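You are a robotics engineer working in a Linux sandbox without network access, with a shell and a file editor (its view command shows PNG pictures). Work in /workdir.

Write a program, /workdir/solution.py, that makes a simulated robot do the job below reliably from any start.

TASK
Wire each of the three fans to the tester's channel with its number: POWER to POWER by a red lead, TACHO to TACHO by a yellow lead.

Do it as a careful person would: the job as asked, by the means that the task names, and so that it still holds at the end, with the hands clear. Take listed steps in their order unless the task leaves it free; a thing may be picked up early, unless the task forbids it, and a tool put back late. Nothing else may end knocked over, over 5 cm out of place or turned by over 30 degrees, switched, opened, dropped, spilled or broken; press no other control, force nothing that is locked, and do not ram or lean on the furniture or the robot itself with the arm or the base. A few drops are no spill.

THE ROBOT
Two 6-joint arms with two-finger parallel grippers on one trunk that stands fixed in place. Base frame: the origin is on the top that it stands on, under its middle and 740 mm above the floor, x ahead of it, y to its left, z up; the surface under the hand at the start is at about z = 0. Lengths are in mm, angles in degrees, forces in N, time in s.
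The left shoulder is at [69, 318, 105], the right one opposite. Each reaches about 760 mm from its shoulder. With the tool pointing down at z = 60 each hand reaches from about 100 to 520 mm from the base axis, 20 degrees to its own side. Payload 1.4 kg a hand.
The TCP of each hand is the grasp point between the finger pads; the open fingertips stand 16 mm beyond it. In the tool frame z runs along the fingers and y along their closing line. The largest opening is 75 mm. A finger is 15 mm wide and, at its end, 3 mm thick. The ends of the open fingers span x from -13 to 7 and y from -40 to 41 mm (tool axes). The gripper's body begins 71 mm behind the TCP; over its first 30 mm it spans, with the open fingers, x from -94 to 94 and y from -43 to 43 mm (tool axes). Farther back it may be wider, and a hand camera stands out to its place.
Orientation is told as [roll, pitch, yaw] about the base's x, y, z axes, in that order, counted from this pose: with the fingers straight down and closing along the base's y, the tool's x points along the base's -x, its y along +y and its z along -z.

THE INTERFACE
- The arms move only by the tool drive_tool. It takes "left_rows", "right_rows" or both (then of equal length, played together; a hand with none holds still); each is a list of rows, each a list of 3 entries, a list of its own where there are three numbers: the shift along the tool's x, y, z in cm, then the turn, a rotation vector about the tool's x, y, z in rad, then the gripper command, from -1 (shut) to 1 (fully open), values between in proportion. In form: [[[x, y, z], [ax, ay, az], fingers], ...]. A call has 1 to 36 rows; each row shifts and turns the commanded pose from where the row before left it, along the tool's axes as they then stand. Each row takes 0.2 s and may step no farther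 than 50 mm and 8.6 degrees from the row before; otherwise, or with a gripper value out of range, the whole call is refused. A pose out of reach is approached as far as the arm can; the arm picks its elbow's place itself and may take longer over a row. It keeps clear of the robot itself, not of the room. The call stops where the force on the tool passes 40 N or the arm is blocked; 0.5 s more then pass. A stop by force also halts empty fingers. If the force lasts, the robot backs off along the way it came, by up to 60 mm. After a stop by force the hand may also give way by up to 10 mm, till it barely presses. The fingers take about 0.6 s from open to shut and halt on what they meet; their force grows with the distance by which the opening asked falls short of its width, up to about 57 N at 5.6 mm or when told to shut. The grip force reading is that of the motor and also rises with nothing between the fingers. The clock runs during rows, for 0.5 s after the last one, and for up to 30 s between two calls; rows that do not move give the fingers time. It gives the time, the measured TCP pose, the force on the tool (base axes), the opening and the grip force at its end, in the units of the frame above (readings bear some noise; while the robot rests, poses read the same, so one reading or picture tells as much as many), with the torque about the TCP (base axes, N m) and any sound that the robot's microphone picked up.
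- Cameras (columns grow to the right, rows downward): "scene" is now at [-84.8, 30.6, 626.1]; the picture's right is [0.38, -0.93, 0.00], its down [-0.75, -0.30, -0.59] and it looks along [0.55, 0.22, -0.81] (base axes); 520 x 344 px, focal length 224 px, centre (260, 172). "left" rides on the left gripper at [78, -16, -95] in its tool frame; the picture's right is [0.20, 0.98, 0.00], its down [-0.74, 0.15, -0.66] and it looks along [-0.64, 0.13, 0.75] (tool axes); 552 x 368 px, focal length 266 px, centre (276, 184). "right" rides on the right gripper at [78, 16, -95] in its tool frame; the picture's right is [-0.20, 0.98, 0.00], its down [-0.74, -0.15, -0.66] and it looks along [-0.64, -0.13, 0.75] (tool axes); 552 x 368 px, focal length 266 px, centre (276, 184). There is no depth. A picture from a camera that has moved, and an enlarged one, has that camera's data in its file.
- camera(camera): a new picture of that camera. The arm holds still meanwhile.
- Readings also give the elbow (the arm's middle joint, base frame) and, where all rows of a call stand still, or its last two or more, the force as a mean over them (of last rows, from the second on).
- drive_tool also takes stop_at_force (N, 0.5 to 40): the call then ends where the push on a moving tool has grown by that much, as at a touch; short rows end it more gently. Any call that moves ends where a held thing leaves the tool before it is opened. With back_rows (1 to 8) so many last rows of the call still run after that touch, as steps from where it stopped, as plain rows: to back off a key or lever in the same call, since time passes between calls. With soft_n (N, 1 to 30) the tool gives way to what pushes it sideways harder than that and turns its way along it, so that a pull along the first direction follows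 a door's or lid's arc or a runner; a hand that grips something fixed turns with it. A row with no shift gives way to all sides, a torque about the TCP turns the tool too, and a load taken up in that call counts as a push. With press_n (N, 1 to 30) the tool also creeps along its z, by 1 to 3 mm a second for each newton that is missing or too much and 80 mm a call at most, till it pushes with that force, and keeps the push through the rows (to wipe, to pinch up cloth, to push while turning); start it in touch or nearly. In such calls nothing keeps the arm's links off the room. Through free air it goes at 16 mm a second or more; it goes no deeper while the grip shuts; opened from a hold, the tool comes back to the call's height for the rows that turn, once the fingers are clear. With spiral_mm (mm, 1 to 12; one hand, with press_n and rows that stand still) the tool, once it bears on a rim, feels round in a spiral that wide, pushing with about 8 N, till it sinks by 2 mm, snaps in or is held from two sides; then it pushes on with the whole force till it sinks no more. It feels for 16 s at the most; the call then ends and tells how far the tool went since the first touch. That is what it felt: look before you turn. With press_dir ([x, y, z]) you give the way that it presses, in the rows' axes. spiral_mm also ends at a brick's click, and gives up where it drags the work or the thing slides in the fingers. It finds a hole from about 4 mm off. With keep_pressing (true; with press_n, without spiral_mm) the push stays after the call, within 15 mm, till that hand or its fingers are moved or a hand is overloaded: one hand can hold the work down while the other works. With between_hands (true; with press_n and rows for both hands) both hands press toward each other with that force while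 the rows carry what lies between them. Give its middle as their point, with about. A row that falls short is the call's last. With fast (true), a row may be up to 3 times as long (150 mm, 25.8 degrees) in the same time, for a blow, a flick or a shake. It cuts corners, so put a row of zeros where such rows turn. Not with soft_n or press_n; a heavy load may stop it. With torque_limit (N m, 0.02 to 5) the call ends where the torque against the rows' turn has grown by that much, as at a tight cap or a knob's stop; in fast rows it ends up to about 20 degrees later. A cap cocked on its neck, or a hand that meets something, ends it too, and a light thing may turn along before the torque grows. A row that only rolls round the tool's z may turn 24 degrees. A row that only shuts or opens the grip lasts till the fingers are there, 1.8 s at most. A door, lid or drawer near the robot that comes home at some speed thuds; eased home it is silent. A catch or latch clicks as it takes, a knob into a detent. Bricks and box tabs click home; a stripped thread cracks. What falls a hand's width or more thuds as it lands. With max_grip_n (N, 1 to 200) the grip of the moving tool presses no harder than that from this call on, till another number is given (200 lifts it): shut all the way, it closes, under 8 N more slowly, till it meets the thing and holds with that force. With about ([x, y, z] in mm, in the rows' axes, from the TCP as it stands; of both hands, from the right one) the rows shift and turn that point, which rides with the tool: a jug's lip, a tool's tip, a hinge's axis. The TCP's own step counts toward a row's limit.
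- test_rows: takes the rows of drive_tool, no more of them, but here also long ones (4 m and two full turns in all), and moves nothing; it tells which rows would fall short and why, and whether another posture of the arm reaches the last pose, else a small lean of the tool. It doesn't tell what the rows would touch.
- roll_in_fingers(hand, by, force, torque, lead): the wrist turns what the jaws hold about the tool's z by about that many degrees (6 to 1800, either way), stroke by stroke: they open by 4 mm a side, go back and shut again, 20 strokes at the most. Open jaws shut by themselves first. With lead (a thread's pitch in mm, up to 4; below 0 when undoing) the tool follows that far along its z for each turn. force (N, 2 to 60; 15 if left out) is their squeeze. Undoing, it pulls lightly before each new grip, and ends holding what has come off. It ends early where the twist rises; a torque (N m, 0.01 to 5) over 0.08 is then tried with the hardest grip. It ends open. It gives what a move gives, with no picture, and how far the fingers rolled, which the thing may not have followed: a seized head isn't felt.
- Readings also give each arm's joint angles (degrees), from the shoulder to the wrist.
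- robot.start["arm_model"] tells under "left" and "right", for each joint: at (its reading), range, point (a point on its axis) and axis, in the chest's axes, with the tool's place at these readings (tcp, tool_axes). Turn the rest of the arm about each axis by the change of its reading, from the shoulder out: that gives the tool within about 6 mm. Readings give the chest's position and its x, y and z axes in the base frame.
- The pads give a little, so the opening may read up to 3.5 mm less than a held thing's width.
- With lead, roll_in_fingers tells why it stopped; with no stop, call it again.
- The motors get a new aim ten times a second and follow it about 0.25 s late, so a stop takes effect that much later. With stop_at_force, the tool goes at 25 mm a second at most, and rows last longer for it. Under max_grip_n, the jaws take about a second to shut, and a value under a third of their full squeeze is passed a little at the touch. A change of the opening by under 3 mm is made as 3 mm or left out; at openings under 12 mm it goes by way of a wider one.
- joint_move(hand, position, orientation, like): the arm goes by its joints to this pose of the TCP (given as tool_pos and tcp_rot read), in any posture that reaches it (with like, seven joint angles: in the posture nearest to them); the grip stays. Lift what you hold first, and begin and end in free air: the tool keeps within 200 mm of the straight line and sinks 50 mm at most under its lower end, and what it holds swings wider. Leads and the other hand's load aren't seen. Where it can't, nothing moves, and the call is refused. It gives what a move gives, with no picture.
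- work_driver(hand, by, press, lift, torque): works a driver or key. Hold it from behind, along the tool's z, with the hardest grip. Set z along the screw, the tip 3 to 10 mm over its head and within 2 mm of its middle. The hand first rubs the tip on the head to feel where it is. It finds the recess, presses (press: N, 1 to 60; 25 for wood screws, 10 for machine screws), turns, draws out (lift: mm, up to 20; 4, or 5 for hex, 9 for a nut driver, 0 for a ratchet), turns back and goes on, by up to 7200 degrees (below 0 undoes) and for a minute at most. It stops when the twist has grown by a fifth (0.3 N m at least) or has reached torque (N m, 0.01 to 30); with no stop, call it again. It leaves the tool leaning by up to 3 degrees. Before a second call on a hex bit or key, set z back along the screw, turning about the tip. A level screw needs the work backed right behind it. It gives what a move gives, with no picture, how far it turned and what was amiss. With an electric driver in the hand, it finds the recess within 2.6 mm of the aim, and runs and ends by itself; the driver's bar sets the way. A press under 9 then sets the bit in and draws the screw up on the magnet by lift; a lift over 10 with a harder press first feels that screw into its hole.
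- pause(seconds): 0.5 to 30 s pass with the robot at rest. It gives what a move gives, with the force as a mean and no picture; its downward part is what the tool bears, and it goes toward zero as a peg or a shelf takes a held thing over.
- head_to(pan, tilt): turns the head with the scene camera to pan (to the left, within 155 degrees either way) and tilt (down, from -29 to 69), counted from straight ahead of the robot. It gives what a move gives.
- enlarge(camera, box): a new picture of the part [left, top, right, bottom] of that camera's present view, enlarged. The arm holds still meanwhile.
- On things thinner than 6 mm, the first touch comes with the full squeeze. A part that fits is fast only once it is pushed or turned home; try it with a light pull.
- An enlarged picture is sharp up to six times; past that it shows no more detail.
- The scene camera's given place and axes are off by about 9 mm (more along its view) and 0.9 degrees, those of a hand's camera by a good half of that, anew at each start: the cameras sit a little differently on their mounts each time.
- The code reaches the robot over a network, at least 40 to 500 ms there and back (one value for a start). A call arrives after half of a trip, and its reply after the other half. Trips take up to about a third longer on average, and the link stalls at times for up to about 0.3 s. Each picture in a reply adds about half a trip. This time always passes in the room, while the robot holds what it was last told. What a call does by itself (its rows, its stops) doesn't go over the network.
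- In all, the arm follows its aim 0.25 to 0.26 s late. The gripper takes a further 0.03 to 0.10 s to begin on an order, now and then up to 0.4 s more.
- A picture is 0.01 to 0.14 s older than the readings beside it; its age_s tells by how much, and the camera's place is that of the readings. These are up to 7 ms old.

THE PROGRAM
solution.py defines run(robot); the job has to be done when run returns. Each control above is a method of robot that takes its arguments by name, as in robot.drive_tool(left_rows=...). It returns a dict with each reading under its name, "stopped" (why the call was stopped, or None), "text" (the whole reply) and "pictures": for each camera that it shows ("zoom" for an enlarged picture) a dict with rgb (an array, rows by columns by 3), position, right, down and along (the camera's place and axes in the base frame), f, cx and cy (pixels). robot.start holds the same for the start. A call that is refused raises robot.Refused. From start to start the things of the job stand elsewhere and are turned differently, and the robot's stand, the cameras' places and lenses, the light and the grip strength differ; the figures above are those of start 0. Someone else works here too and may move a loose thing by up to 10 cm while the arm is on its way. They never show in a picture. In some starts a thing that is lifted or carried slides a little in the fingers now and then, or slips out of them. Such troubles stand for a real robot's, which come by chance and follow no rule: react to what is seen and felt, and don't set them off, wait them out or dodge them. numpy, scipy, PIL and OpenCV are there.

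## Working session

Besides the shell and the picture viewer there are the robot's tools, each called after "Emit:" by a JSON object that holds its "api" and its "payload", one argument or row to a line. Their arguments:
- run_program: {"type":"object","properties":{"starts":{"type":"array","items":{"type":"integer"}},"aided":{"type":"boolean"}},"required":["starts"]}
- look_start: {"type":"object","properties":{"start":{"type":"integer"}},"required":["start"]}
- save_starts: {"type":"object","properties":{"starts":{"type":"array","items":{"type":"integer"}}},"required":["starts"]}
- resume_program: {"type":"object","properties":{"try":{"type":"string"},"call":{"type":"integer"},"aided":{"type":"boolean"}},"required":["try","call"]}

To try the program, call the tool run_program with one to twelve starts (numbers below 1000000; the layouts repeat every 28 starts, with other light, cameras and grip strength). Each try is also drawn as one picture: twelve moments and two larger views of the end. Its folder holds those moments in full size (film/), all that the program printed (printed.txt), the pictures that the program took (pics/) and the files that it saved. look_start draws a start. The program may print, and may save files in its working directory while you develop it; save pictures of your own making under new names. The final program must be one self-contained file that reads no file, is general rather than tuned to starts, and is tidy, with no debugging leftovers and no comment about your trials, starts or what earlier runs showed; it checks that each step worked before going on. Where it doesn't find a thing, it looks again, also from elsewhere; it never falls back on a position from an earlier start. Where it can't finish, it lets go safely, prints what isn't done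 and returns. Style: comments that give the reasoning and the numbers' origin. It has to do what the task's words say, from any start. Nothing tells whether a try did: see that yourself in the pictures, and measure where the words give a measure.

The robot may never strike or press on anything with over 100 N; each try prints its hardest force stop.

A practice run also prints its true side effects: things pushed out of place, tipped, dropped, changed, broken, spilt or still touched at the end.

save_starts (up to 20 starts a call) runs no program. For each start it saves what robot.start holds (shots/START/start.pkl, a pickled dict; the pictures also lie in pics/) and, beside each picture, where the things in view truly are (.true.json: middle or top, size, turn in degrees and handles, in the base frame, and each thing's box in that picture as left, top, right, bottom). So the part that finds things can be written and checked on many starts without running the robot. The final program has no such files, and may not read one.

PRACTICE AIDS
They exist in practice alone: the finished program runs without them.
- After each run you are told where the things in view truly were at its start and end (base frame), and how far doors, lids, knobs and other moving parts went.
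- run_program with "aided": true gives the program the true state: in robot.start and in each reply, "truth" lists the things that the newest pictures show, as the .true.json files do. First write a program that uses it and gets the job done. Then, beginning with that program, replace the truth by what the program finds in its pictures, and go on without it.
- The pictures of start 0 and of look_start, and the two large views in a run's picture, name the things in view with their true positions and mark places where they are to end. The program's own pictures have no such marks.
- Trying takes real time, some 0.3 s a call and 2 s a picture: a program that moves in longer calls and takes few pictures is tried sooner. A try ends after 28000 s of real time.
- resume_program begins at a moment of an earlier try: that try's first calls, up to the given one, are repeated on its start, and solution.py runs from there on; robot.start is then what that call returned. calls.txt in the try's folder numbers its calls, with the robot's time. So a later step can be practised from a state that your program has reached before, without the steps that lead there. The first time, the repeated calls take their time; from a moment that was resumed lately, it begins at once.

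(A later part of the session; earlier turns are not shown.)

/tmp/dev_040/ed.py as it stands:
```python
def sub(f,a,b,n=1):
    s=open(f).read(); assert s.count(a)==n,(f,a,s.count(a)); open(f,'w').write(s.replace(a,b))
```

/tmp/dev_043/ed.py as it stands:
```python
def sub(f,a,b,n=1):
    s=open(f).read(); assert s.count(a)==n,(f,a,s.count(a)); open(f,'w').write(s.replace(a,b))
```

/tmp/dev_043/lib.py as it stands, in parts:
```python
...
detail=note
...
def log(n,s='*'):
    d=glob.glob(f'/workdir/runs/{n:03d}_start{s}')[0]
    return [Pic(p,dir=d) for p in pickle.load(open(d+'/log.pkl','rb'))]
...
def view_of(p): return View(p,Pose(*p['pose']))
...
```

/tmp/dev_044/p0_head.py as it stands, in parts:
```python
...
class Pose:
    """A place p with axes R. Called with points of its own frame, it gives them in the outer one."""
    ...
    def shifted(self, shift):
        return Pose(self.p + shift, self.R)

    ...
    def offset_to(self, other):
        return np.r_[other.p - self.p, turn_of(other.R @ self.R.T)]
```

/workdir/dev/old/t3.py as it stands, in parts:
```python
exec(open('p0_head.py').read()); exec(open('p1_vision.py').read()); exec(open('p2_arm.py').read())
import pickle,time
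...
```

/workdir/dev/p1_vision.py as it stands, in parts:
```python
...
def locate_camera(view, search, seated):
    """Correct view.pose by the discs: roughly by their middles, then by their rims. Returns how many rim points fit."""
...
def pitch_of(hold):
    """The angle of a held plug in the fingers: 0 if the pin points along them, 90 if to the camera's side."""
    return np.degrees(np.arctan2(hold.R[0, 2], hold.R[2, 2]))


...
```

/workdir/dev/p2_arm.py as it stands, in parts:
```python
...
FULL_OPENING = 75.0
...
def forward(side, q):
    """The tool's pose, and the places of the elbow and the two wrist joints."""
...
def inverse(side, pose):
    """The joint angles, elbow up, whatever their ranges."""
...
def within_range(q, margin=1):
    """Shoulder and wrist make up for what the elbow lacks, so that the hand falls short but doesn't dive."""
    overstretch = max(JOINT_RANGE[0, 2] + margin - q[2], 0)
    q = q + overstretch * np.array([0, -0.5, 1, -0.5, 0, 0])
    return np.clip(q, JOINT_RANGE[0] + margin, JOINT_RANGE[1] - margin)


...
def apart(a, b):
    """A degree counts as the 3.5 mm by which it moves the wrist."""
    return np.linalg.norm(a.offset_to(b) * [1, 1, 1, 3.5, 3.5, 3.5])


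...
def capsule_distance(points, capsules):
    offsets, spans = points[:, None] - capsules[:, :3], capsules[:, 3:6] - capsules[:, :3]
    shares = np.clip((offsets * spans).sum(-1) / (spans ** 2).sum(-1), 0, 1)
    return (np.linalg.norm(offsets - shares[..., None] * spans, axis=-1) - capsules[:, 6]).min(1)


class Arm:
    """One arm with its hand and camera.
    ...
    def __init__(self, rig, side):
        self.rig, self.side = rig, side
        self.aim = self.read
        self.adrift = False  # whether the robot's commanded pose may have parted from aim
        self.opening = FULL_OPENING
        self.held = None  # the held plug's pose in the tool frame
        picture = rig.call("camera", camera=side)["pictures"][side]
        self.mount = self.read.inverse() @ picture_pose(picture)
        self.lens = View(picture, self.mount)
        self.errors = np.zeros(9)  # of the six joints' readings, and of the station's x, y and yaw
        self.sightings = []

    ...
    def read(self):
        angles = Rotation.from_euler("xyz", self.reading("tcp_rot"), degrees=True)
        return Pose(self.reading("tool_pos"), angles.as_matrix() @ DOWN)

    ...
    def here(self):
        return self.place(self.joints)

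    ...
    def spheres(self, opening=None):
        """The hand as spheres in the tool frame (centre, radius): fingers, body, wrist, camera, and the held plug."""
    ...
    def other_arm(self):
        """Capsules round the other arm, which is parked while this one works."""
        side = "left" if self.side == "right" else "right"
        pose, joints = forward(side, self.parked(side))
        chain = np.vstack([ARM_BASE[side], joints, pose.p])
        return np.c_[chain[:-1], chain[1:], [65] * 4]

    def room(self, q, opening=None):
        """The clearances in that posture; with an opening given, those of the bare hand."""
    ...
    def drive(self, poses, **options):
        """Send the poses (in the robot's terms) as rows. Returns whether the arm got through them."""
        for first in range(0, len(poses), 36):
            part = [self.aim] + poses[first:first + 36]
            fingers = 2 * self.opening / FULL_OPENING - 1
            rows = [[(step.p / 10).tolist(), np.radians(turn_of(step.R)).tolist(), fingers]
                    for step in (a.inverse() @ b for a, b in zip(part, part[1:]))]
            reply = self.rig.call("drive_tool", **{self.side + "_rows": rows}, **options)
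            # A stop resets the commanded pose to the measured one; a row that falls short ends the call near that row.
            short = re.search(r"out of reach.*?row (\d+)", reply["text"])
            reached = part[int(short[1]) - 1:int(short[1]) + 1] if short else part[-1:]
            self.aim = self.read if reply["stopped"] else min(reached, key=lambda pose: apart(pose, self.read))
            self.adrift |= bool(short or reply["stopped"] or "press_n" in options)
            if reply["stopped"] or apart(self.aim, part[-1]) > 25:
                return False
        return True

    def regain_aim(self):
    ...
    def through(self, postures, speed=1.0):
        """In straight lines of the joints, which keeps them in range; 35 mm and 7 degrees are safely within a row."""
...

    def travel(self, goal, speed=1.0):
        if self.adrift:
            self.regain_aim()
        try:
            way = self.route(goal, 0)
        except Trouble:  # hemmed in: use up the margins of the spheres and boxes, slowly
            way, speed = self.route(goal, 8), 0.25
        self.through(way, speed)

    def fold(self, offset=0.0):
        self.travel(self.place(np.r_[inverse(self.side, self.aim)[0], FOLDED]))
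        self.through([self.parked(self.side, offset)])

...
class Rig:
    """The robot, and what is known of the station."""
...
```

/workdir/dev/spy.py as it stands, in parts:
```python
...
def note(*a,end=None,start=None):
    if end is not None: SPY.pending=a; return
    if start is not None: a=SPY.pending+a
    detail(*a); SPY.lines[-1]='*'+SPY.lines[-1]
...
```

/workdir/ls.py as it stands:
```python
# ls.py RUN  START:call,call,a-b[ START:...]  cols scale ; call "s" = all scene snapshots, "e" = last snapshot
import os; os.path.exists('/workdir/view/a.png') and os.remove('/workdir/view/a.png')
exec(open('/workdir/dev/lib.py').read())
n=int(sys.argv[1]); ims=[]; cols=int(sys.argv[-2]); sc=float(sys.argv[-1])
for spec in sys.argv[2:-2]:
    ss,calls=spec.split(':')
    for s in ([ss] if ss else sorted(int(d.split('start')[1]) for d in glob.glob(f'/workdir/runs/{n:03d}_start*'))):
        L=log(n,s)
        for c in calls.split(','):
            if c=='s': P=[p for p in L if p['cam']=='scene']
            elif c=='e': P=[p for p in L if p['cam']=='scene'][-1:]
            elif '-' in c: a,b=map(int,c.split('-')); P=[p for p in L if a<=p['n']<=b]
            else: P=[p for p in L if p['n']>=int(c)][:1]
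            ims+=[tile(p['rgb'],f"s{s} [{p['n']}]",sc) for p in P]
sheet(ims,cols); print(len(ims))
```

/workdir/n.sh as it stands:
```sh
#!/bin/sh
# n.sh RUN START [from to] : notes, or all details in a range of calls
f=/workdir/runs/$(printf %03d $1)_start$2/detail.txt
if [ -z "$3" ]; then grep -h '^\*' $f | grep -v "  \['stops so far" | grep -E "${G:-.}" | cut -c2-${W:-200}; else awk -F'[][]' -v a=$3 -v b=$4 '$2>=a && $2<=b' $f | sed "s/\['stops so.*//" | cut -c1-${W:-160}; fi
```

View /workdir/view/a.png

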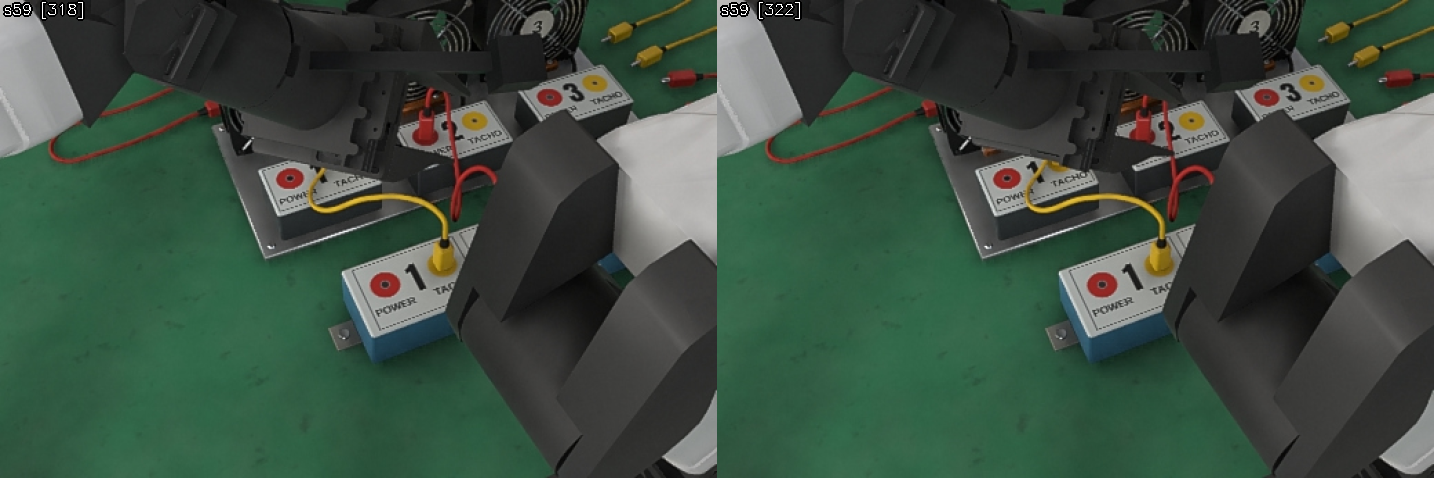

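```bash
cd /workdir; cat dev/mkres.py dev/e_res.py dev/e21.py dev/mk.sh; cat > /tmp/a.py <<'E'
exec(open('/workdir/dev/lib.py').read())
import re
for d in sorted(glob.glob('/workdir/runs/039_start*')+glob.glob('/workdir/runs/04[34]_start*')+glob.glob('/workdir/runs/038_start42')):
    n,s=map(int,re.match(r'.*/(\d+)_start(\d+)',d).groups()); L=[p for p in log(n,s) if p['cam']!='scene' and 'station' in p]
    out=[]
    for p in L:
        rig=Rig.__new__(Rig); rig.reply=p['r']; rig.station=Pose(*p['station']); a=Arm.__new__(Arm); a.rig=rig; a.side=p['cam']; a.mount=Pose(*p['mount']); a.held=None; a.opening=30
        pose,joints=forward(a.side,a.joints); sp=a.spheres(); pts=np.vstack([pose(sp[:,:3]),joints,(joints[0]+joints[1])/2]); rad=np.r_[sp[:,3],45,45,45,35]
        out.append([(capsule_distance(pts,a.other_arm[k:k+1])-rad).min() for k in range(4)]+[p['n'],a.here.p[2] if 0 else pose.p[2]])
    o=np.array(out); m=o[:,:4].min(1); i=np.argsort(m)[:3]
    print(n,s,o[:,:4].min(0).round(0),[(int(o[k,4]),int(m[k]),int(o[k,5])) for k in i])
E
python3 /tmp/a.py
```

```text
# mkres.py RUN START CALL SIDE BODYFILE : a solution.py that goes on from that call with the state as it was
exec(open('/workdir/dev/lib.py').read())
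import os
n,s,call=map(int,sys.argv[1:4]); side=sys.argv[4]
p=[p for p in log(n,s) if p['n']<=call and 'station' in p and p['cam']==side][-1]
L=lambda a:np.asarray(a).tolist()
body=open(sys.argv[5]).read()
open('/workdir/dev/e_res.py','w').write(f'''
def run(robot):
    global SPY
    import traceback
    SPY=Spy(robot); np.set_printoptions(suppress=True)
    job=Job(SPY); rig=job.rig; arm=job.arm=job.active=rig.arms[{side!r}]
    P=lambda p,R:Pose(p,np.array(R))
    rig.station=P({L(p['station'][0])},{L(p['station'][1])}); arm.errors=np.r_[{L(p['errors'][:6])},0,0,0]
    arm.mount=arm.lens.pose=P({L(p['mount'][0])},{L(p['mount'][1])}); rig.seated={p['seated']!r}
    arm.held={'P(%s,%s)'%(L(p['held'][0]),L(p['held'][1])) if p['held'] else None}; arm.opening=0 if arm.held else arm.reading('width')
    arm.sightings=[(arm.joints,arm.here)]
    try:
'''+''.join('        '+l+'\n' for l in body.split('\n'))+'''
    except Exception as e: print(traceback.format_exc())
    finally:
        SPY.save(); print('\\n'.join(l[:170] for l in SPY.lines if l[0]=='*'))
''')
os.system('sh /workdir/dev/mk.sh e_res.py')

def run(robot):
    global SPY
    import traceback
    SPY=Spy(robot); np.set_printoptions(suppress=True)
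    job=Job(SPY); rig=job.rig; arm=job.arm=job.active=rig.arms['right']
    P=lambda p,R:Pose(p,np.array(R))
    rig.station=P([276.09733518776926, -302.9840538558763, 0.0],[[0.9998488338599292, -0.01738704773501741, 0.0], [0.01738704773501741, 0.9998488338599291, 0.0], [0.0, 0.0, 1.0]]); arm.errors=np.r_[[1.1985053291019667, -0.32942676827999484, 0.30588950997579306, 0.39349369532281864, 0.7600980258638763, -1.4380630050584091],0,0,0]
    arm.mount=arm.lens.pose=P([79.33347424302337, 13.40696163886336, -97.24117593230422],[[-0.20253484484146772, -0.7382035323881934, -0.6434556561214122], [0.9792748534755213, -0.15225282117575922, -0.13356586313321], [0.0006308530254294147, -0.6571716847320924, 0.7537406575280681]]); rig.seated={('fan', 2, 'red'): 0, ('tester', 2, 'red'): 0, ('fan', 1, 'yellow'): 20, ('tester', 1, 'yellow'): -10, ('fan', 1, 'red'): -20, ('tester', 1, 'red'): -10, ('fan', 2, 'yellow'): 0, ('tester', 2, 'yellow'): 0, ('fan', 3, 'red'): 0, ('tester', 3, 'red'): 0, ('fan', 3, 'yellow'): 0}
    arm.held=P([-6.416093646666571, -0.028238347305003558, 28.13978158985099],[[0.8579006815701049, -0.00425513039194562, 0.5137979315128632], [0.003862692237370308, 0.999990861624223, 0.0018320143895052099], [-0.513801031694399, 0.000412956888228886, 0.8579092780104315]]); arm.opening=0 if arm.held else arm.reading('width')
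    arm.sightings=[(arm.joints,arm.here)]
    try:
        jack=('tester',3,'yellow')
        print(insert(arm,jack,0,0,True))
        

    except Exception as e: print(traceback.format_exc())
    finally:
        SPY.save(); print('\n'.join(l[:170] for l in SPY.lines if l[0]=='*'))
def run(robot):
    global SPY
    import traceback
    SPY=Spy(robot); np.set_printoptions(suppress=True); t=_time.process_time(); job=None
    try:
        job=Job(SPY); job.do(); snapshot(job.arm,[60,0,30],650); job.report()
    except Trouble as e: note('GAVE UP',e); print('GAVE UP',e)
    except KeyboardInterrupt: print('TIME')
    except Exception as e: note('CRASH',traceback.format_exc()); print('CRASH',repr(e))
    finally:
        SPY.save(); print('seated',job and len(job.rig.seated),'troubles',sum('TROUBLE' in l for l in SPY.lines),'cpu',round(_time.process_time()-t))
#!/bin/sh
cd /workdir/dev; cat p[0-9]_*.py spy.py $1 > ../solution.py
38 42 [-18.  -9. 192. 183.] [(341, -18, 217), (18, 142, 63), (20, 147, 38)]
39 28 [ 86.  86. 167. 140.] [(549, 86, 241), (588, 125, 215), (353, 130, 43)]
39 29 [ 77.  77. 127. 118.] [(516, 76, 242), (321, 86, 45), (319, 87, 66)]
39 30 [ 79.  79. 139. 129.] [(431, 79, 240), (335, 96, 56), (328, 96, 42)]
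39 31 [ 92.  92. 178. 165.] [(557, 91, 236), (355, 159, 35), (353, 160, 50)]
39 34 [189. 189. 185. 178.] [(16, 177, 127), (18, 189, 60), (20, 192, 41)]
39 35 [151. 149. 198. 194.] [(16, 148, 159), (35, 170, 69), (18, 172, 61)]
39 38 [ 70.  89. 146.  94.] [(1173, 70, 62), (1177, 90, 63), (1104, 93, 48)]
39 39 [ 84.  84. 150. 142.] [(518, 83, 237), (324, 89, 39), (322, 92, 65)]
39 41 [137. 129. 128. 124.] [(778, 124, 213), (647, 133, 210), (334, 136, 65)]
39 43 [ 67.  84. 123. 102.] [(290, 66, 53), (283, 71, 46), (281, 72, 61)]
39 47 [ 77.  77. 114. 102.] [(18, 76, 60), (228, 76, 224), (20, 77, 42)]
39 74 [ 84.  84. 156. 146.] [(537, 83, 243), (579, 129, 215), (332, 140, 63)]
43 29 [ 75.  75. 129. 119.] [(543, 74, 241), (341, 86, 47), (339, 87, 68)]
43 38 [ 91.  91. 166. 153.] [(547, 91, 239), (586, 122, 219), (343, 148, 42)]
43 48 [158. 174. 166. 158.] [(18, 157, 61), (20, 158, 40), (27, 161, 51)]
43 50 [ 72.  72. 162. 148.] [(530, 72, 218), (573, 118, 227), (330, 132, 39)]
43 51 [139. 137. 190. 186.] [(16, 137, 166), (17, 137, 166), (18, 137, 166)]
43 52 [ 84.  84. 162. 161.] [(533, 84, 248), (575, 121, 221), (334, 134, 51)]
43 55 [ 87.  87. 136. 132.] [(535, 86, 215), (604, 131, 209), (582, 138, 60)]
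43 57 [ 87.  99. 131. 121.] [(729, 87, 46), (736, 89, 60), (727, 90, 66)]
43 60 [108. 118. 156. 150.] [(324, 108, 64), (326, 110, 43), (333, 111, 51)]
43 64 [ 55.  81. 130. 111.] [(221, 55, 61), (223, 56, 48), (230, 61, 55)]
43 65 [ 25.  43. 154. 140.] [(127, 25, 62), (129, 32, 42), (136, 40, 58)]
43 72 [175. 180. 187. 178.] [(19, 174, 60), (21, 177, 41), (28, 183, 51)]
44 56 [ 75.  75. 165. 152.] [(558, 75, 243), (596, 124, 216), (348, 130, 41)]
44 58 [ 85.  90. 110. 104.] [(634, 84, 83), (442, 89, 237), (350, 97, 53)]
44 59 [ 27.  21. 155. 159.] [(316, 20, 237), (45, 165, 74), (16, 179, 133)]
44 61 [168. 173. 203. 196.] [(18, 167, 63), (20, 167, 41), (27, 168, 54)]
44 62 [192. 184. 181. 176.] [(16, 175, 135), (18, 192, 61), (20, 194, 41)]
44 63 [146. 162. 187. 169.] [(18, 146, 56), (20, 147, 36), (27, 157, 49)]
44 66 [105. 105. 164. 153.] [(547, 105, 237), (585, 121, 222), (400, 136, 131)]
44 67 [86. 94. 85. 69.] [(1152, 69, 77), (1118, 84, 240), (321, 87, 41)]
44 68 [ 98. 102. 123. 109.] [(343, 97, 42), (350, 99, 62), (546, 101, 245)]
44 69 [136. 131. 169. 162.] [(565, 130, 212), (329, 135, 44), (327, 136, 65)]
44 70 [146. 156. 183. 165.] [(169, 146, 37), (167, 148, 62), (176, 152, 52)]
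44 85 [ 86.  91. 109. 105.] [(315, 86, 44), (313, 87, 68), (322, 89, 56)]
```

```bash
cd /workdir/dev; cat > /tmp/e.py <<'E'
from ed import sub
sub('p2_arm.py','''        """Capsules round the other arm, which is parked while this one works."""''','''        """Capsules round the other arm, which is parked while this one works. Its elbow is the bulkiest part."""''')
sub('p2_arm.py','[65] * 4]','[65, 110, 65, 65]]')
sub('p2_arm.py','''        self.opening = FULL_OPENING
        self.held = None''','''        self.cornered = False  # whether the robot broke off the last move so as not to meet itself
        self.opening = FULL_OPENING
        self.held = None''')
sub('p2_arm.py','''            if reply["stopped"] or apart(self.aim, part[-1]) > 25:
                return False
''','''            if reply["stopped"] or apart(self.aim, part[-1]) > 25:
                self.cornered = "would meet" in reply["text"]
                return False
''')
sub('p2_arm.py','''    def travel(self, goal, speed=1.0):
        if self.adrift:
''','''    def get_clear(self):
        """The robot's idea of its own bulk isn't known exactly, so try the big joints in turn for a way out."""
        q = inverse(self.side, self.aim)
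        ends = [within_range(q + degrees * joint) for joint in np.eye(6)[:3] for degrees in (-8, 8)]
        for end in sorted(ends, key=lambda end: -self.room(end).robot)[:4]:
            things = [self.room(posture).things for posture in np.linspace(q, end, 5)]
            if self.cornered and min(things) >= min(things[0], 10):
                self.cornered = False
                with contextlib.suppress(Trouble):
                    self.through([end], 0.5)
        self.cornered = False

    def travel(self, goal, speed=1.0):
        if self.cornered:
            self.get_clear()
        if self.adrift:
''')
E
PYTHONPATH=. python3 /tmp/e.py; cat > /tmp/body.py <<'E'
arm.other_arm[1,6]=65
arm.opening=40
for k in range(4):
    try:
        note('try',k,arm.here.p.round(),np.round(arm.room(arm.joints)))
        arm.travel(arm.here.shifted(30*Z),0.5) if k<2 else arm.fold()
        note('ok',arm.here.p.round(),np.round(arm.room(arm.joints)))
    except Trouble as t: note('TROUBLE',t)
E
python3 mkres.py 44 59 316 left /tmp/body.py; head -5 ../runs/044_start59/calls.txt; sed -n 314,324p ../runs/044_start59/calls.txt | cut -c1-150
```

```text
1 0.2 s camera
2 0.5 s camera
3 2.9 s drive_tool
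4 5.0 s drive_tool
5 8.6 s drive_tool
314 735.0 s drive_tool
315 737.4 s drive_tool
316 737.7 s camera
317 739.6 s drive_tool
318 739.9 s enlarge
319 741.2 s drive_tool
320 742.4 s drive_tool
321 743.7 s drive_tool
322 744.0 s enlarge
323 745.3 s drive_tool
324 746.3 s drive_tool
```

Emit:
{"api": "resume_program", "payload": {
  "try": "044_start59",
  "call": 316
}}

```text
start 59: the program ran to its end; ended at 761 s after 11 calls; force stops 0; side effects: none; picture: runs/045_start59/film.png
truly, at the start (base frame, mm): red test lead middle [216.0, 22.0, 3.0]; red plug middle [198.0, -80.0, 7.0], turned -76.0 degrees; red plug middle [246.0, -77.0, 7.0], turned -76.0 degrees; red test lead middle [371.0, -676.0, 3.0]; red plug middle [373.0, -573.0, 7.0], turned -101.0 degrees; red plug middle [420.0, -585.0, 7.0], turned -88.0 degrees; red test lead middle [587.0, -13.0, 3.0]; red plug middle [621.0, -111.0, 7.0], turned -73.0 degrees; yellow test lead middle [237.0, -688.0, 3.0]; yellow plug middle [225.0, -584.0, 7.0], turned -95.0 degrees; yellow plug middle [273.0, -590.0, 7.0], turned -103.0 degrees; yellow test lead middle [377.0, -16.0, 3.0]; yellow plug middle [301.0, -89.0, 7.0], turned -117.0 degrees; yellow plug middle [341.0, -115.0, 7.0], turned -133.0 degrees; yellow test lead middle [505.0, -668.0, 3.0]; yellow plug middle [463.0, -571.0, 7.0], turned -78.0 degrees
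truly, at the end (base frame, mm): red test lead middle [348.0, -281.0, 69.0]; red plug middle [417.0, -280.0, 60.0], turned 66.0 degrees; red plug middle [276.0, -279.0, 60.0], turned -100.0 degrees; red test lead middle [371.0, -676.0, 3.0]; red plug middle [373.0, -573.0, 7.0], turned -101.0 degrees; red plug middle [420.0, -585.0, 7.0], turned -88.0 degrees; red test lead middle [587.0, -13.0, 3.0]; red plug middle [621.0, -111.0, 7.0], turned -73.0 degrees; yellow test lead middle [237.0, -688.0, 3.0]; yellow plug middle [225.0, -584.0, 7.0], turned -95.0 degrees; yellow plug middle [273.0, -590.0, 7.0], turned -103.0 degrees; yellow test lead middle [369.0, -192.0, 78.0]; yellow plug middle [417.0, -196.0, 57.0], turned 150.0 degrees; yellow plug middle [277.0, -231.0, 57.0], turned 1.0 degrees; yellow test lead middle [505.0, -668.0, 3.0]; yellow plug middle [463.0, -571.0, 7.0], turned -78.0 degrees
*[2] try 0 [-29.  96. 232.] [ 30. 129.  30.  44.]
*[3] drive l t739.8 [-28.  95. 245.] yaw 38 tilt -15 F[2.3, -4.7, 3.4] w40.0   ['left hand out of reach, approached as far as the arm can=row 2 (row 2: the arm would meet
*[3] ok [-28.  95. 245.] [ 31. 140.  31.  56.]
*[3] try 1 [-28.  95. 245.] [ 31. 140.  31.  56.]
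*[5] drive l t742.0 [-28.  96. 245.] yaw 38 tilt -15 F[-0.6, 1.4, -0.9] w40.0   ['left hand out of reach, approached as far as the arm can=row 2 (row 2: the arm would mee
*[5] TROUBLE the arm was stopped on its way
*[5] try 2 [-28.  96. 245.] [ 32. 141.  32.  57.]
*[9] ok [-108.  662.  189.] [ 25. 219.  25. 456.]
*[9] try 3 [-108.  662.  189.] [ 25. 219.  25. 456.]
*[11] ok [-108.  662.  189.] [ 25. 219.  25. 456.]
```

```bash
cd /workdir; for s in 56 58 61 62 63 66 67 68 69 70 85; do echo "== $s $(grep -o ' t[0-9.]* ' runs/044_start$s/detail.txt | tail -1)"; grep "TROUBLE" runs/044_start$s/detail.txt | cut -c1-100; done; W=170 ./n.sh 44 58 | sed -n '/insert (.tester., 1, .red/,$p' | grep -v "^\[.*EXC" | head -70
```

```text
== 56  t1284.8 
== 58  t2105.6 
*[576] TROUBLE missed the yellow cord
*[688] TROUBLE the arm was stopped
*[708] TROUBLE missed the yellow cord
*[790] TROUBLE the arm was stopped
*[818] TROUBLE the arm was stopped
*[894] TROUBLE the arm was stopped
== 61  t1360.1 
*[549] TROUBLE missed the yellow cord
*[564] TROUBLE missed the yellow cord
== 62  t1298.5 
== 63  t1332.9 
*[138] TROUBLE the yellow plug isn't where it was seen
== 66  t1316.2 
== 67  t2871.4 
*[699] TROUBLE the plug doesn't go into TACHO of fan 3
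*[869] TROUBLE the plug doesn't go into TACHO of fan 3
*[1089] TROUBLE the plug doesn't go into TACHO of fan 3
*[1140] TROUBLE missed the yellow cord
*[1162] TROUBLE missed the yellow plug
== 68  t1426.7 
== 69  t1504.6 
== 70  t1716.8 
*[112] TROUBLE missed the red plug
*[363] TROUBLE the red plug isn't where it was seen
*[382] TROUBLE can't find a loose end of the red lead
*[400] TROUBLE can't find a loose end of the red lead
*[532] TROUBLE the red plug isn't where it was seen
*[547] TROUBLE missed the red plug
*[563] TROUBLE missed the red cord
== 85  t2030.5 
*[709] TROUBLE the plug doesn't go into TACHO of fan 3
*[882] TROUBLE the plug doesn't go into TACHO of fan 3
[330] insert ('tester', 1, 'red') yaw 20 tip [ 0.2  0.2 -1.2] 0.2 0 -> [ 0.4  0.3 -9.8] True
[339] survey 2 [y(322,-228,9)@108q100, r(147,-304,7)@101q100, r(99,-313,7)@102q100, y(-75,-276,10)@96q100, y(-28,-271,9)@96q100, y(276,-243,9)@109q100]
[341] grasp y(-76,-275,10)@96q100 yaw -84 tilt/lean [ 0. -1.]
[350] draw out to [ -21. -218.    7.] -130 126
[365] push y -140.0 p0 90 tilt -10 [2. 4. 1.] [13.  0. -4.] -> [-3.  0. 29.] 18
[381] insert ('fan', 2, 'yellow') yaw 30 tip [ 0.3  0.2 -2.7] 0.1 0 -> [  0.4   0.2 -13.7] True
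[393] survey 2 [y(47,-149,8)@-139q97, y(275,-243,9)@109q100, y(320,-228,9)@108q100, r(100,-312,7)@101q100, r(146,-303,7)@101q100, r(232,82,12)@1q77]
[396] grasp y(46,-147,13)@-142/s27r10q92 yaw 43 tilt/lean [-1.  9.]
[417] push y -140.0 p0 63 tilt -4 [1. 4. 0.] [26. -3. -7.] -> [-0. -0. 24.] 17
[431] insert ('tester', 2, 'yellow') yaw 0 tip [ 0.   0.1 -1.6] 0.1 0 -> [ -0.3  -0.1 -13.5] True
[434] tow right [21, 4]
[452] cord [ 154. -362.    2.] yaw -79 tilt/lean [-20.   0.] 2.9
[452] draw out to [ -37. -286.    7.] -135 6
[463] survey 1 [r(-40,-282,7)@-149q100, r(-16,-244,7)@-104q99, y(320,-228,8)@110q100, y(275,-244,9)@108q100]
[465] grasp r(-41,-282,10)@-149q100 yaw 31 tilt/lean [-28.   0.]
[474] draw out to [ -37. -286.    7.] -135 66
[491] push y -140.0 p0 66 tilt -5 [3. 2. 1.] [22.  2. -6.] -> [-2.  0. 31.] 29
[511] insert ('fan', 3, 'red') yaw 30 tip [-0.3  0.  -0.5] 0.2 0 -> [ 0.1  0.1 -9.4] True
[516] survey 1 [r(33,-198,6)@169q100, y(320,-228,9)@109q100, y(275,-243,8)@109q100]
[518] grasp r(31,-201,8)@169q100 yaw -11 tilt/lean [-0.  0.]
[543] push y -140.0 p0 92 tilt -10 [ 2. -0.  0.] [ 28. -14.  -7.] -> [-3. -0. 27.] 27
[559] insert ('tester', 3, 'red') yaw 0 tip [ 0.5  0.2 -1.5] 0.1 0 -> [  0.8   0.1 -10.1] True
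[562] tow right [999, 16]
[576] cord [ 291. -350.    2.] yaw 120 tilt/lean [-20. -10.] 0.0
[576] TROUBLE missed the yellow cord
[586] survey 1 [y(274,-242,9)@109q100, y(321,-228,9)@109q100]
[586] tow right [115, 16]
[599] cord [ 289. -339.    2.] yaw 120 tilt/lean [-20. -10.] 2.6
[599] draw out to [ -52. -322.    7.] -140 7
[614] survey 1 [y(82,-160,8)@78q98, y(62,-172,7)@106q96]
[617] grasp y(61,-173,10)@107q95 yaw -71 tilt/lean [-10.  10.]
[626] draw out to [ -52. -322.    7.] -140 67
[631] lay y(-10,-275,7)@-150q0 pitch -176 cost 9
[642] survey 1 [y(-3,-270,8)@30q100, y(-27,-297,16)@-18/s13r-15q86]
[642] tow left [4, 4]
[652] cord [ -58. -289.    2.] yaw 30 tilt/lean [-20.   0.] 2.6
[652] draw out to [  -3. -366.    7.] -125 55
[663] survey 1 [y(52,-267,15)@-8/s-16r-42q82]
[666] grasp y(49,-270,20)@-9/s-18r-37q81 yaw 166 tilt/lean [-27. -25.]
[675] draw out to [  -3. -366.    7.] -125 115
[688] drive l t1538.9 [  35. -142.   48.] yaw -1 tilt -8 F[0.1, 0.6, 0.2] w0.0  stopped in row 12 (left hand): the held thing left the tool; the commanded pose is now th
[688] TROUBLE the arm was stopped
[697] survey 1 [y(82,-176,7)@92q100]
[697] tow left [18, 6]
[708] cord [  88. -259.    2.] yaw -89 tilt/lean [10. 10.] 0.0
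[708] TROUBLE missed the yellow cord
[714] survey 1 [y(9,-344,8)@-108q100, y(82,-176,8)@91q100]
[717] grasp y(7,-343,7)@-107q100 yaw 61 tilt/lean [-27.  -1.]
[726] draw out to [ -52. -322.    7.] -140 127
[742] push y -140.0 p0 63 tilt -4 [2. 3. 0.] [18.  1. -5.] -> [-3. -0. 32.] 26
[760] insert ('fan', 3, 'yellow') yaw 30 tip [ 0.3 -1.1  0.3] 0.2 0 -> [ -0.1  -0.1 -13.8] True
[768] survey 2 [y(81,-231,8)@-128q92]
[770] grasp y(80,-232,8)@-130q100 yaw 50 tilt/lean [10. -0.]
[790] drive l t1759.5 [  37. -146.   50.] yaw -2 tilt -6 F[0.2, 0.5, 0.2] w0.0  stopped in row 9 (left hand): the held thing left the tool; the commanded pose is now the
[790] TROUBLE the arm was stopped
[797] survey 1 [y(67,-150,7)@-180q82]
[799] grasp y(64,-153,15)@168/s29r28q92 yaw -7 tilt/lean [20. 25.]
[818] drive l t1812.6 [  34. -145.   57.] yaw -0 tilt 9 F[-0.7, 0.5, -1.2] w0.0  stopped in row 4 (left hand): the held thing left the tool; the commanded pose is now th
[818] TROUBLE the arm was stopped
[831] drive l t1837.5 [ 136. -163.  113.] yaw 30 tilt 20 F[-0.1, -0.5, -1.4] w13.1   ['heard=pop']
[831] unplugged ('fan', 3, 'yellow') 13.1
[831] draw out to [  54. -396.    7.] -110 170
[857] insert ('fan', 3, 'yellow') yaw 30 tip [ 0.1  0.6 -2.1] 0.2 0 -> [  0.3   0.1 -13.9] True
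[872] survey 5 [y(82,-224,8)@-120q77]
[874] grasp y(83,-226,13)@-123q100 yaw 57 tilt/lean [13.  0.]
[894] drive l t1978.3 [  37. -145.   48.] yaw -1 tilt -6 F[6.5, -3.7, 0.5] w0.0  stopped in row 9 (left hand): the held thing left the tool; the commanded pose is now th
[894] TROUBLE the arm was stopped
[902] survey 1 [y(61,-155,8)@168q88]
[904] grasp y(60,-159,17)@153/s30r33q92 yaw -21 tilt/lean [22. 28.]
[930] push y -140.0 p0 81 tilt -10 [ 3.  2. -0.] [ 28. -12.  -7.] -> [-6. -0. 30.] 31
```

```bash
cd /workdir; W=150 ./n.sh 44 58 675 690;  W=150 ./n.sh 44 58 776 792; W=150 ./n.sh 44 58 880 896; python3 ls.py 44 58:681-689,779-791,883-895 4 0.75
```

```text
[675] hold [14.7 -0.3 15. ] 76 1.0
*[675] draw out to [  -3. -366.    7.] -125 115
[676] drive l t1501.1 [  49. -249.  221.] yaw -107 tilt 7 F[0.6, -2.3, -1.2] w13.4   
[677] drive l t1508.2 [  14. -237.  366.] yaw -57 tilt 54 F[0.5, 0.9, -2.0] w13.4   
[678] drive l t1511.9 [ -55. -362.  367.] yaw -70 tilt 65 F[0.6, 0.4, -0.2] w13.4   
[679] drive l t1516.8 [ -46. -349.  219.] yaw -69 tilt 45 F[0.6, -0.9, -0.1] w13.4   
[680] hold [14.2  0.  15.7] 75 1.0
[681] drive l t1524.2 [  45. -138.   86.] yaw -1 tilt 38 F[0.3, -1.0, 0.2] w13.4   
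[682] orient True
[683] drive l t1526.9 [  43. -140.   59.] yaw 0 tilt 38 F[0.4, 0.2, 1.1] w13.4   
[684] drive l t1528.3 [  44. -140.   58.] yaw 1 tilt 38 F[0.2, 0.8, 0.5] w13.8 {'max_grip_n': 2}  
[685] drive l t1530.8 [  37. -139.   57.] yaw 1 tilt 36 F[0.9, 1.3, -0.2] w13.8   
[686] drive l t1532.7 [  32. -141.   58.] yaw 0 tilt 35 F[1.9, 1.3, 0.2] w13.8   
[687] drive l t1535.6 [  33. -142.   57.] yaw 0 tilt 16 F[-0.4, 1.8, 0.2] w13.8   
*[688] drive l t1538.9 [  35. -142.   48.] yaw -1 tilt -8 F[0.1, 0.6, 0.2] w0.0  stopped in row 12 (left hand): the held thing left the tool; the comm
*[688] TROUBLE the arm was stopped
*[688] EXC 
[690] joint l t1540.1 [  35. -142.   49.] yaw -1 tilt -8 F[4.2, -2.9, 1.6] w0.0 {'hand': 'left', 'position': [315.5, 52.6, 50.5], 'orientation': [-1.5
[776] drive l t1727.4 [  82. -232.   19.] yaw 51 tilt 10 F[-5.1, 6.3, 0.1] w13.4 {'max_grip_n': 20}  
[777] drive l t1729.1 [  81. -231.   27.] yaw 50 tilt 10 F[0.2, 0.0, 0.3] w13.4   
[778] drive l t1731.0 [  81. -231.   55.] yaw 50 tilt 10 F[-0.2, -0.2, -2.3] w13.4   
[779] hold [15.6 -0.3  8.8] 101 0.9
[780] drive l t1738.1 [  55. -229.   80.] yaw 0 tilt 37 F[0.6, -1.0, 0.3] w13.4   
[781] drive l t1740.9 [  55. -138.   77.] yaw -0 tilt 37 F[0.4, -1.4, 0.0] w13.4   
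[782] orient True
[783] drive l t1743.8 [  51. -141.   51.] yaw 0 tilt 38 F[-0.1, 0.7, 0.2] w13.4   
[784] drive l t1745.2 [  51. -141.   49.] yaw 0 tilt 38 F[0.5, 0.2, 0.3] w13.8 {'max_grip_n': 2}  
[785] drive l t1747.3 [  45. -141.   46.] yaw 0 tilt 39 F[2.6, -0.4, 0.4] w13.8   
[786] drive l t1750.0 [  36. -141.   58.] yaw 1 tilt 36 F[2.6, 0.6, -1.8] w13.8   
[787] drive l t1752.9 [  37. -140.   60.] yaw -0 tilt 17 F[2.3, 1.4, 0.8] w13.8   
[788] drive l t1754.8 [  35. -142.   58.] yaw 0 tilt 15 F[2.5, 2.0, 1.1] w13.8   
[789] drive l t1756.5 [  32. -143.   57.] yaw 1 tilt 15 F[4.9, -0.3, 1.5] w13.8   
*[790] drive l t1759.5 [  37. -146.   50.] yaw -2 tilt -6 F[0.2, 0.5, 0.2] w0.0  stopped in row 9 (left hand): the held thing left the tool; the comma
*[790] TROUBLE the arm was stopped
*[790] EXC 
[792] joint l t1760.8 [  36. -145.   49.] yaw -1 tilt -6 F[-2.5, 0.9, -0.5] w0.0 {'hand': 'left', 'position': [316.9, 49.1, 51.1], 'orientation': [-2.
[880] drive l t1945.4 [  81. -227.   20.] yaw 57 tilt 14 F[7.3, -6.1, 3.0] w13.4 {'max_grip_n': 20}  
[881] drive l t1947.1 [  82. -226.   26.] yaw 57 tilt 14 F[0.7, 0.6, -0.5] w13.4   
[882] drive l t1949.0 [  82. -226.   55.] yaw 57 tilt 14 F[-0.4, 0.9, -1.9] w13.4   
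[883] hold [15.  -0.   6.6] 99 1.0
[884] drive l t1956.3 [  56. -229.   79.] yaw 1 tilt 38 F[0.6, 0.3, 0.4] w13.4   
[885] drive l t1959.1 [  57. -141.   76.] yaw -0 tilt 38 F[1.2, -1.8, 0.1] w13.4   
[886] orient True
[887] drive l t1962.0 [  51. -139.   46.] yaw 0 tilt 38 F[1.1, -0.9, 0.6] w13.4   
[888] drive l t1963.4 [  52. -138.   46.] yaw 0 tilt 38 F[0.5, 0.0, 0.1] w13.8 {'max_grip_n': 2}  
[889] drive l t1965.5 [  46. -140.   46.] yaw 0 tilt 39 F[3.4, -1.3, 0.5] w13.8   
[890] drive l t1968.4 [  35. -141.   59.] yaw 1 tilt 36 F[2.0, 0.6, -0.8] w13.8   
[891] drive l t1971.4 [  38. -141.   58.] yaw -0 tilt 17 F[2.5, 2.1, -0.1] w13.8   
[892] drive l t1973.5 [  36. -141.   59.] yaw 0 tilt 16 F[4.0, 2.3, 1.3] w13.8   
[893] drive l t1975.4 [  33. -142.   58.] yaw 1 tilt 15 F[5.8, 0.3, 1.5] w13.8   
*[894] drive l t1978.3 [  37. -145.   48.] yaw -1 tilt -6 F[6.5, -3.7, 0.5] w0.0  stopped in row 9 (left hand): the held thing left the tool; the comm
*[894] TROUBLE the arm was stopped
*[894] EXC 
[896] joint l t1979.5 [  36. -145.   48.] yaw -1 tilt -7 F[-1.1, -0.1, 0.7] w0.0 {'hand': 'left', 'position': [316.7, 49.9, 49.9], 'orientation': [-3.
8
```

View /workdir/view/a.png

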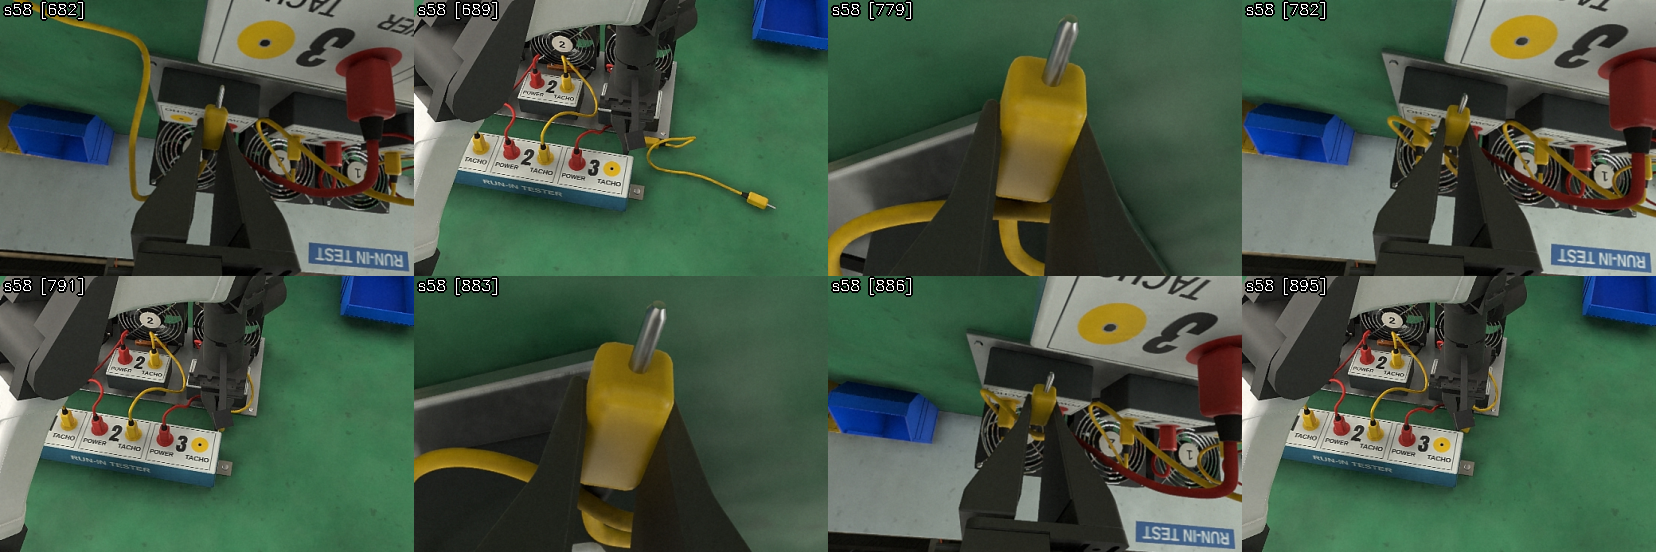

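```bash
cd /workdir; cat > /tmp/a.py <<'E'
exec(open('/workdir/dev/lib.py').read())
import re
for n,s in ((44,58),(44,67),(44,85),(43,57),(44,56),(44,68)):
    txt=open(f'/workdir/runs/{n:03d}_start{s}/detail.txt').read()
    ori={int(m) for m in re.findall(r'^\[(\d+)\] orient',txt,re.M)}
    for p in log(n,s):
        if p['n'] in ori and p['held'] and p['cam']!='scene':
            v=view_of(p); M=Pose(*p['mount']); t0=v.pose@M.inverse()
            if 30<t0.p[0]<75 and pitch_of(Pose(*p['held']))>38:
                for _ in range(2): k=locate_camera(v,30,p['seated'])
                print(n,s,p['n'],t0.p.round(0),k,t0.offset_to(v.pose@M.inverse()).round(1))
E
python3 /tmp/a.py
```

```text
44 58 64 [ 41. 141.  89.] 226 [-0.   0.   0.1 -0.   0.  -0. ]
44 58 110 [ 46. 139.  80.] 188 [ 0.  0. -0. -0. -0. -0.]
44 58 158 [ 48. 141.  95.] 130 [-0.1 -0.   0.1  0.   0.1  0. ]
44 58 208 [ 54. 141.  81.] 135 [ 0.  -0.  -0.   0.  -0.1 -0. ]
44 58 257 [ 52. 140.  83.] 111 [-0.1 -0.1  0.1  0.1 -0.1 -0. ]
44 58 304 [ 52. 139.  76.] 116 [-0. -0.  0. -0. -0. -0.]
44 58 356 [  51. -143.   85.] 233 [ 0.   0.  -0.1 -0.  -0.  -0. ]
44 58 407 [  52. -141.   87.] 209 [-0.  -0.  -0.1  0.1 -0.  -0. ]
44 58 481 [  36. -144.   89.] 213 [-0. -0.  0.  0. -0.  0.]
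44 58 530 [  51. -139.   75.] 187 [-0.  0. -0. -0. -0. -0.]
44 58 682 [  44. -138.   84.] 188 [-0. -0.  0.  0. -0.  0.]
44 58 733 [  46. -143.   94.] 162 [-0.  -0.1 -0.   0.1  0.   0. ]
44 58 782 [  54. -139.   79.] 140 [ 0.   0.  -0.   0.  -0.1 -0. ]
44 58 811 [  54. -141.   81.] 148 [ 0.1  0.1 -0.1  0.  -0.1 -0. ]
44 58 886 [  54. -140.   74.] 140 [ 0.  0. -0. -0.  0.  0.]
44 58 916 [  52. -141.   81.] 154 [-0.   0.   0.  -0.  -0.1 -0. ]
44 67 32 [ 44. 143.  89.] 196 [ 0.   0.   0.  -0.   0.1 -0. ]
44 67 83 [ 52. 141.  81.] 171 [ 0.1 -0.  -0.1 -0.  -0.  -0. ]
44 67 139 [ 46. 142.  92.] 154 [ 0.1 -0.  -0.1 -0.  -0.  -0. ]
44 67 188 [ 56. 141.  79.] 138 [ 0.  -0.1  0.   0.1 -0.1 -0. ]
44 67 238 [ 47. 141.  89.] 115 [-0.  -0.1 -0.   0.1 -0.1 -0. ]
44 67 284 [ 52. 140.  84.] 98 [ 0.2 -0.1 -0.1  0.  -0.2 -0.1]
44 67 335 [  47. -142.   92.] 258 [ 0.   0.  -0.1  0.  -0.   0. ]
44 67 383 [  53. -140.   87.] 204 [ 0.   0.  -0.1  0.1 -0.   0. ]
44 67 427 [  53. -142.   77.] 173 [-0.1  0.   0.  -0.  -0.1 -0. ]
44 67 476 [  50. -140.   78.] 170 [-0.  0. -0.  0. -0.  0.]
44 67 558 [  50. -143.   84.] 143 [ 0.  -0.  -0.1  0.1 -0.1 -0. ]
44 67 730 [  47. -143.   88.] 182 [ 0.   0.  -0.   0.  -0.1  0. ]
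44 67 947 [  51. -145.   89.] 171 [ 0.1  0.  -0.1  0.1 -0.1  0. ]
44 67 1251 [  48. -144.   99.] 179 [-0.1 -0.1  0.   0.1 -0.  -0. ]
44 67 1294 [  61. -142.   75.] 105 [-0.1  0.   0.1 -0.  -0.1  0. ]
44 85 34 [ 43. 143.  86.] 173 [-0.1  0.   0.  -0.   0.   0. ]
44 85 81 [ 49. 139.  85.] 136 [-0.3 -0.   0.6  0.   0.2  0.1]
44 85 132 [ 46. 139.  90.] 135 [-0.4 -0.   0.3  0.   0.1  0.1]
44 85 178 [ 53. 140.  81.] 116 [-0.4 -0.1  0.3  0.1 -0.1  0. ]
44 85 226 [ 49. 139.  86.] 96 [-0.5 -0.1  0.4  0.1 -0.1  0.1]
44 85 271 [ 44. 141.  84.] 101 [-0.5 -0.1  0.3  0.1 -0.1  0. ]
44 85 328 [  52. -142.   92.] 201 [ 0.  -0.1 -0.   0.  -0.   0. ]
44 85 380 [  56. -140.   81.] 169 [-0.  -0.1 -0.   0.1 -0.   0. ]
44 85 429 [  52. -141.   77.] 158 [-0. -0. -0.  0. -0. -0.]
44 85 482 [  51. -138.   77.] 176 [ 0.   0.  -0.1  0.  -0.  -0. ]
44 85 564 [  45. -142.   89.] 153 [-0.  -0.1 -0.1  0.1 -0.   0. ]
44 85 740 [  46. -143.   92.] 120 [-0.  -0.1 -0.1  0.2 -0.1  0. ]
44 85 965 [  50. -144.   93.] 126 [ 0.1  0.  -0.1  0.  -0.1 -0. ]
44 85 1006 [  53. -139.   80.] 126 [-0.  -0.   0.  -0.  -0.1 -0. ]
43 57 35 [ 44. 142.  90.] 164 [-0.2  0.   0.2  0.   0.1  0. ]
43 57 94 [ 49. 140.  83.] 146 [ 0.3  0.  -0.3 -0.  -0.1 -0.1]
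43 57 145 [ 49. 142.  94.] 124 [0.7 0.  1.6 0.  0.9 0. ]
43 57 194 [ 55. 141.  82.] 94 [-0.8 -0.7  1.7  0.2  0.8  0.4]
43 57 260 [ 52. 144.  85.] 115 [ 1.   0.2 -1.  -0.1 -0.4 -0.2]
43 57 309 [ 44. 141.  85.] 118 [ 0.3  0.1 -0.5  0.  -0.3 -0.1]
43 57 393 [36. 43. 75.] 265 [-0.1 -0.   0.1  0.1 -0.   0. ]
43 57 409 [51. -2. 69.] 277 [ 0.  0. -0.  0. -0.  0.]
43 57 441 [34.  1. 84.] 333 [-0.  -0.1  0.1  0.1 -0.   0. ]
43 57 451 [36.  4. 83.] 322 [ 0.  -0.1  0.1  0.1 -0.   0. ]
43 57 483 [34.  1. 84.] 325 [-0.  -0.1  0.1  0.1 -0.   0. ]
43 57 493 [36.  1. 83.] 323 [ 0.  -0.1  0.1  0.1 -0.  -0. ]
43 57 533 [33. -1. 83.] 338 [ 0.  -0.1  0.   0.1 -0.   0. ]
43 57 543 [37.  0. 84.] 323 [ 0.  -0.1  0.   0.1 -0.  -0. ]
43 57 625 [ 43. 139.  89.] 110 [-0.1 -0.1  0.   0.1 -0.1 -0. ]
43 57 689 [ 44. 142.  89.] 114 [ 0.3 -0.1 -0.5  0.1 -0.4 -0.1]
43 57 742 [  53. -140.   89.] 204 [-0. -0. -0.  0.  0.  0.]
43 57 800 [  54. -141.   82.] 184 [-0. -0. -0.  0. -0.  0.]
43 57 906 [  54. -144.   75.] 155 [ 0.   0.1  0.  -0.  -0.1  0. ]
43 57 956 [  52. -140.   77.] 177 [ 0. -0. -0.  0. -0.  0.]
43 57 1040 [  48. -141.   82.] 157 [-0.1 -0.1  0.1  0.   0.1  0. ]
43 57 1099 [  43. -142.   84.] 168 [-0.1 -0.   0.1  0.  -0.1  0. ]
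43 57 1218 [ 54. 141.  71.] 90 [-0.1 -0.1  0.1  0.2 -0.3 -0. ]
43 57 1254 [ 49. 141.  81.] 77 [ 1.   0.1 -0.8 -0.1 -0.4 -0.1]
43 57 1328 [ 57. 141.  71.] 85 [ 0.1  0.  -0.1  0.  -0.1 -0. ]
43 57 1392 [ 46. 140.  82.] 76 [ 0.8  0.1 -0.7 -0.  -0.3 -0.1]
44 56 36 [ 42. 142.  89.] 152 [-0.4  0.   0.6  0.   0.2  0.1]
44 56 90 [ 55. 141.  76.] 108 [-0.2  0.   0.1 -0.   0.1  0. ]
44 56 142 [ 51. 141.  87.] 104 [ 1.4  0.1  1.8 -0.1  1.3 -0. ]
44 56 202 [ 43. 139.  86.] 107 [-0.1 -0.1  0.1  0.1 -0.1 -0. ]
44 56 251 [ 41. 142.  90.] 67 [-0.   0.   0.   0.  -0.1  0. ]
44 56 306 [ 52. 140.  77.] 84 [-1.   0.1  0.8  0.1  0.2  0.2]
44 56 361 [  50. -142.   89.] 184 [ 0.1  0.1 -0.1 -0.  -0.  -0. ]
44 56 418 [  50. -139.   86.] 156 [ 0.1  0.1 -0.1  0.  -0.  -0. ]
44 56 464 [  52. -141.   79.] 135 [-0.1 -0.1  0.1 -0.1 -0.  -0. ]
44 56 513 [  50. -140.   76.] 146 [ 0.1  0.  -0.1  0.  -0.   0. ]
44 56 598 [  48. -142.   86.] 132 [ 0.1  0.1 -0.1 -0.  -0.1 -0. ]
44 56 644 [  47. -141.   83.] 112 [-0.  -0.1 -0.   0.  -0.  -0. ]
44 68 34 [ 42. 143.  91.] 186 [ 0.1  0.  -0.2 -0.  -0.  -0. ]
44 68 91 [ 48. 142.  84.] 161 [ 0.1  0.  -0.1 -0.  -0.1 -0. ]
44 68 146 [ 46. 139.  95.] 132 [ 0.3  0.2 -0.5 -0.2 -0.1 -0.1]
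44 68 201 [ 50. 141.  79.] 146 [ 0.1 -0.  -0.1 -0.  -0.1 -0.1]
44 68 251 [ 41. 139.  90.] 103 [ 0.3  0.1 -0.5 -0.  -0.3 -0.1]
44 68 299 [ 43. 140.  83.] 148 [ 0.1 -0.  -0.1  0.  -0.1 -0.1]
44 68 356 [  51. -142.   91.] 221 [ 0.1  0.1 -0.2  0.  -0.1 -0.1]
44 68 413 [  53. -139.   88.] 187 [ 0.1  0.  -0.2  0.  -0.1 -0. ]
44 68 459 [  49. -141.   86.] 180 [ 0.1  0.1 -0.1 -0.  -0.1 -0. ]
44 68 507 [  46. -138.   81.] 194 [ 0.   0.  -0.1 -0.  -0.   0. ]
44 68 589 [  43. -142.   90.] 187 [-0.  -0.  -0.1  0.  -0.  -0. ]
44 68 642 [  57. -140.   71.] 142 [-0.1 -0.   0.1 -0.1 -0.1 -0. ]
44 68 654 [  35. -138.   93.] 189 [-0.1 -0.2 -0.   0.2 -0.1  0. ]
```

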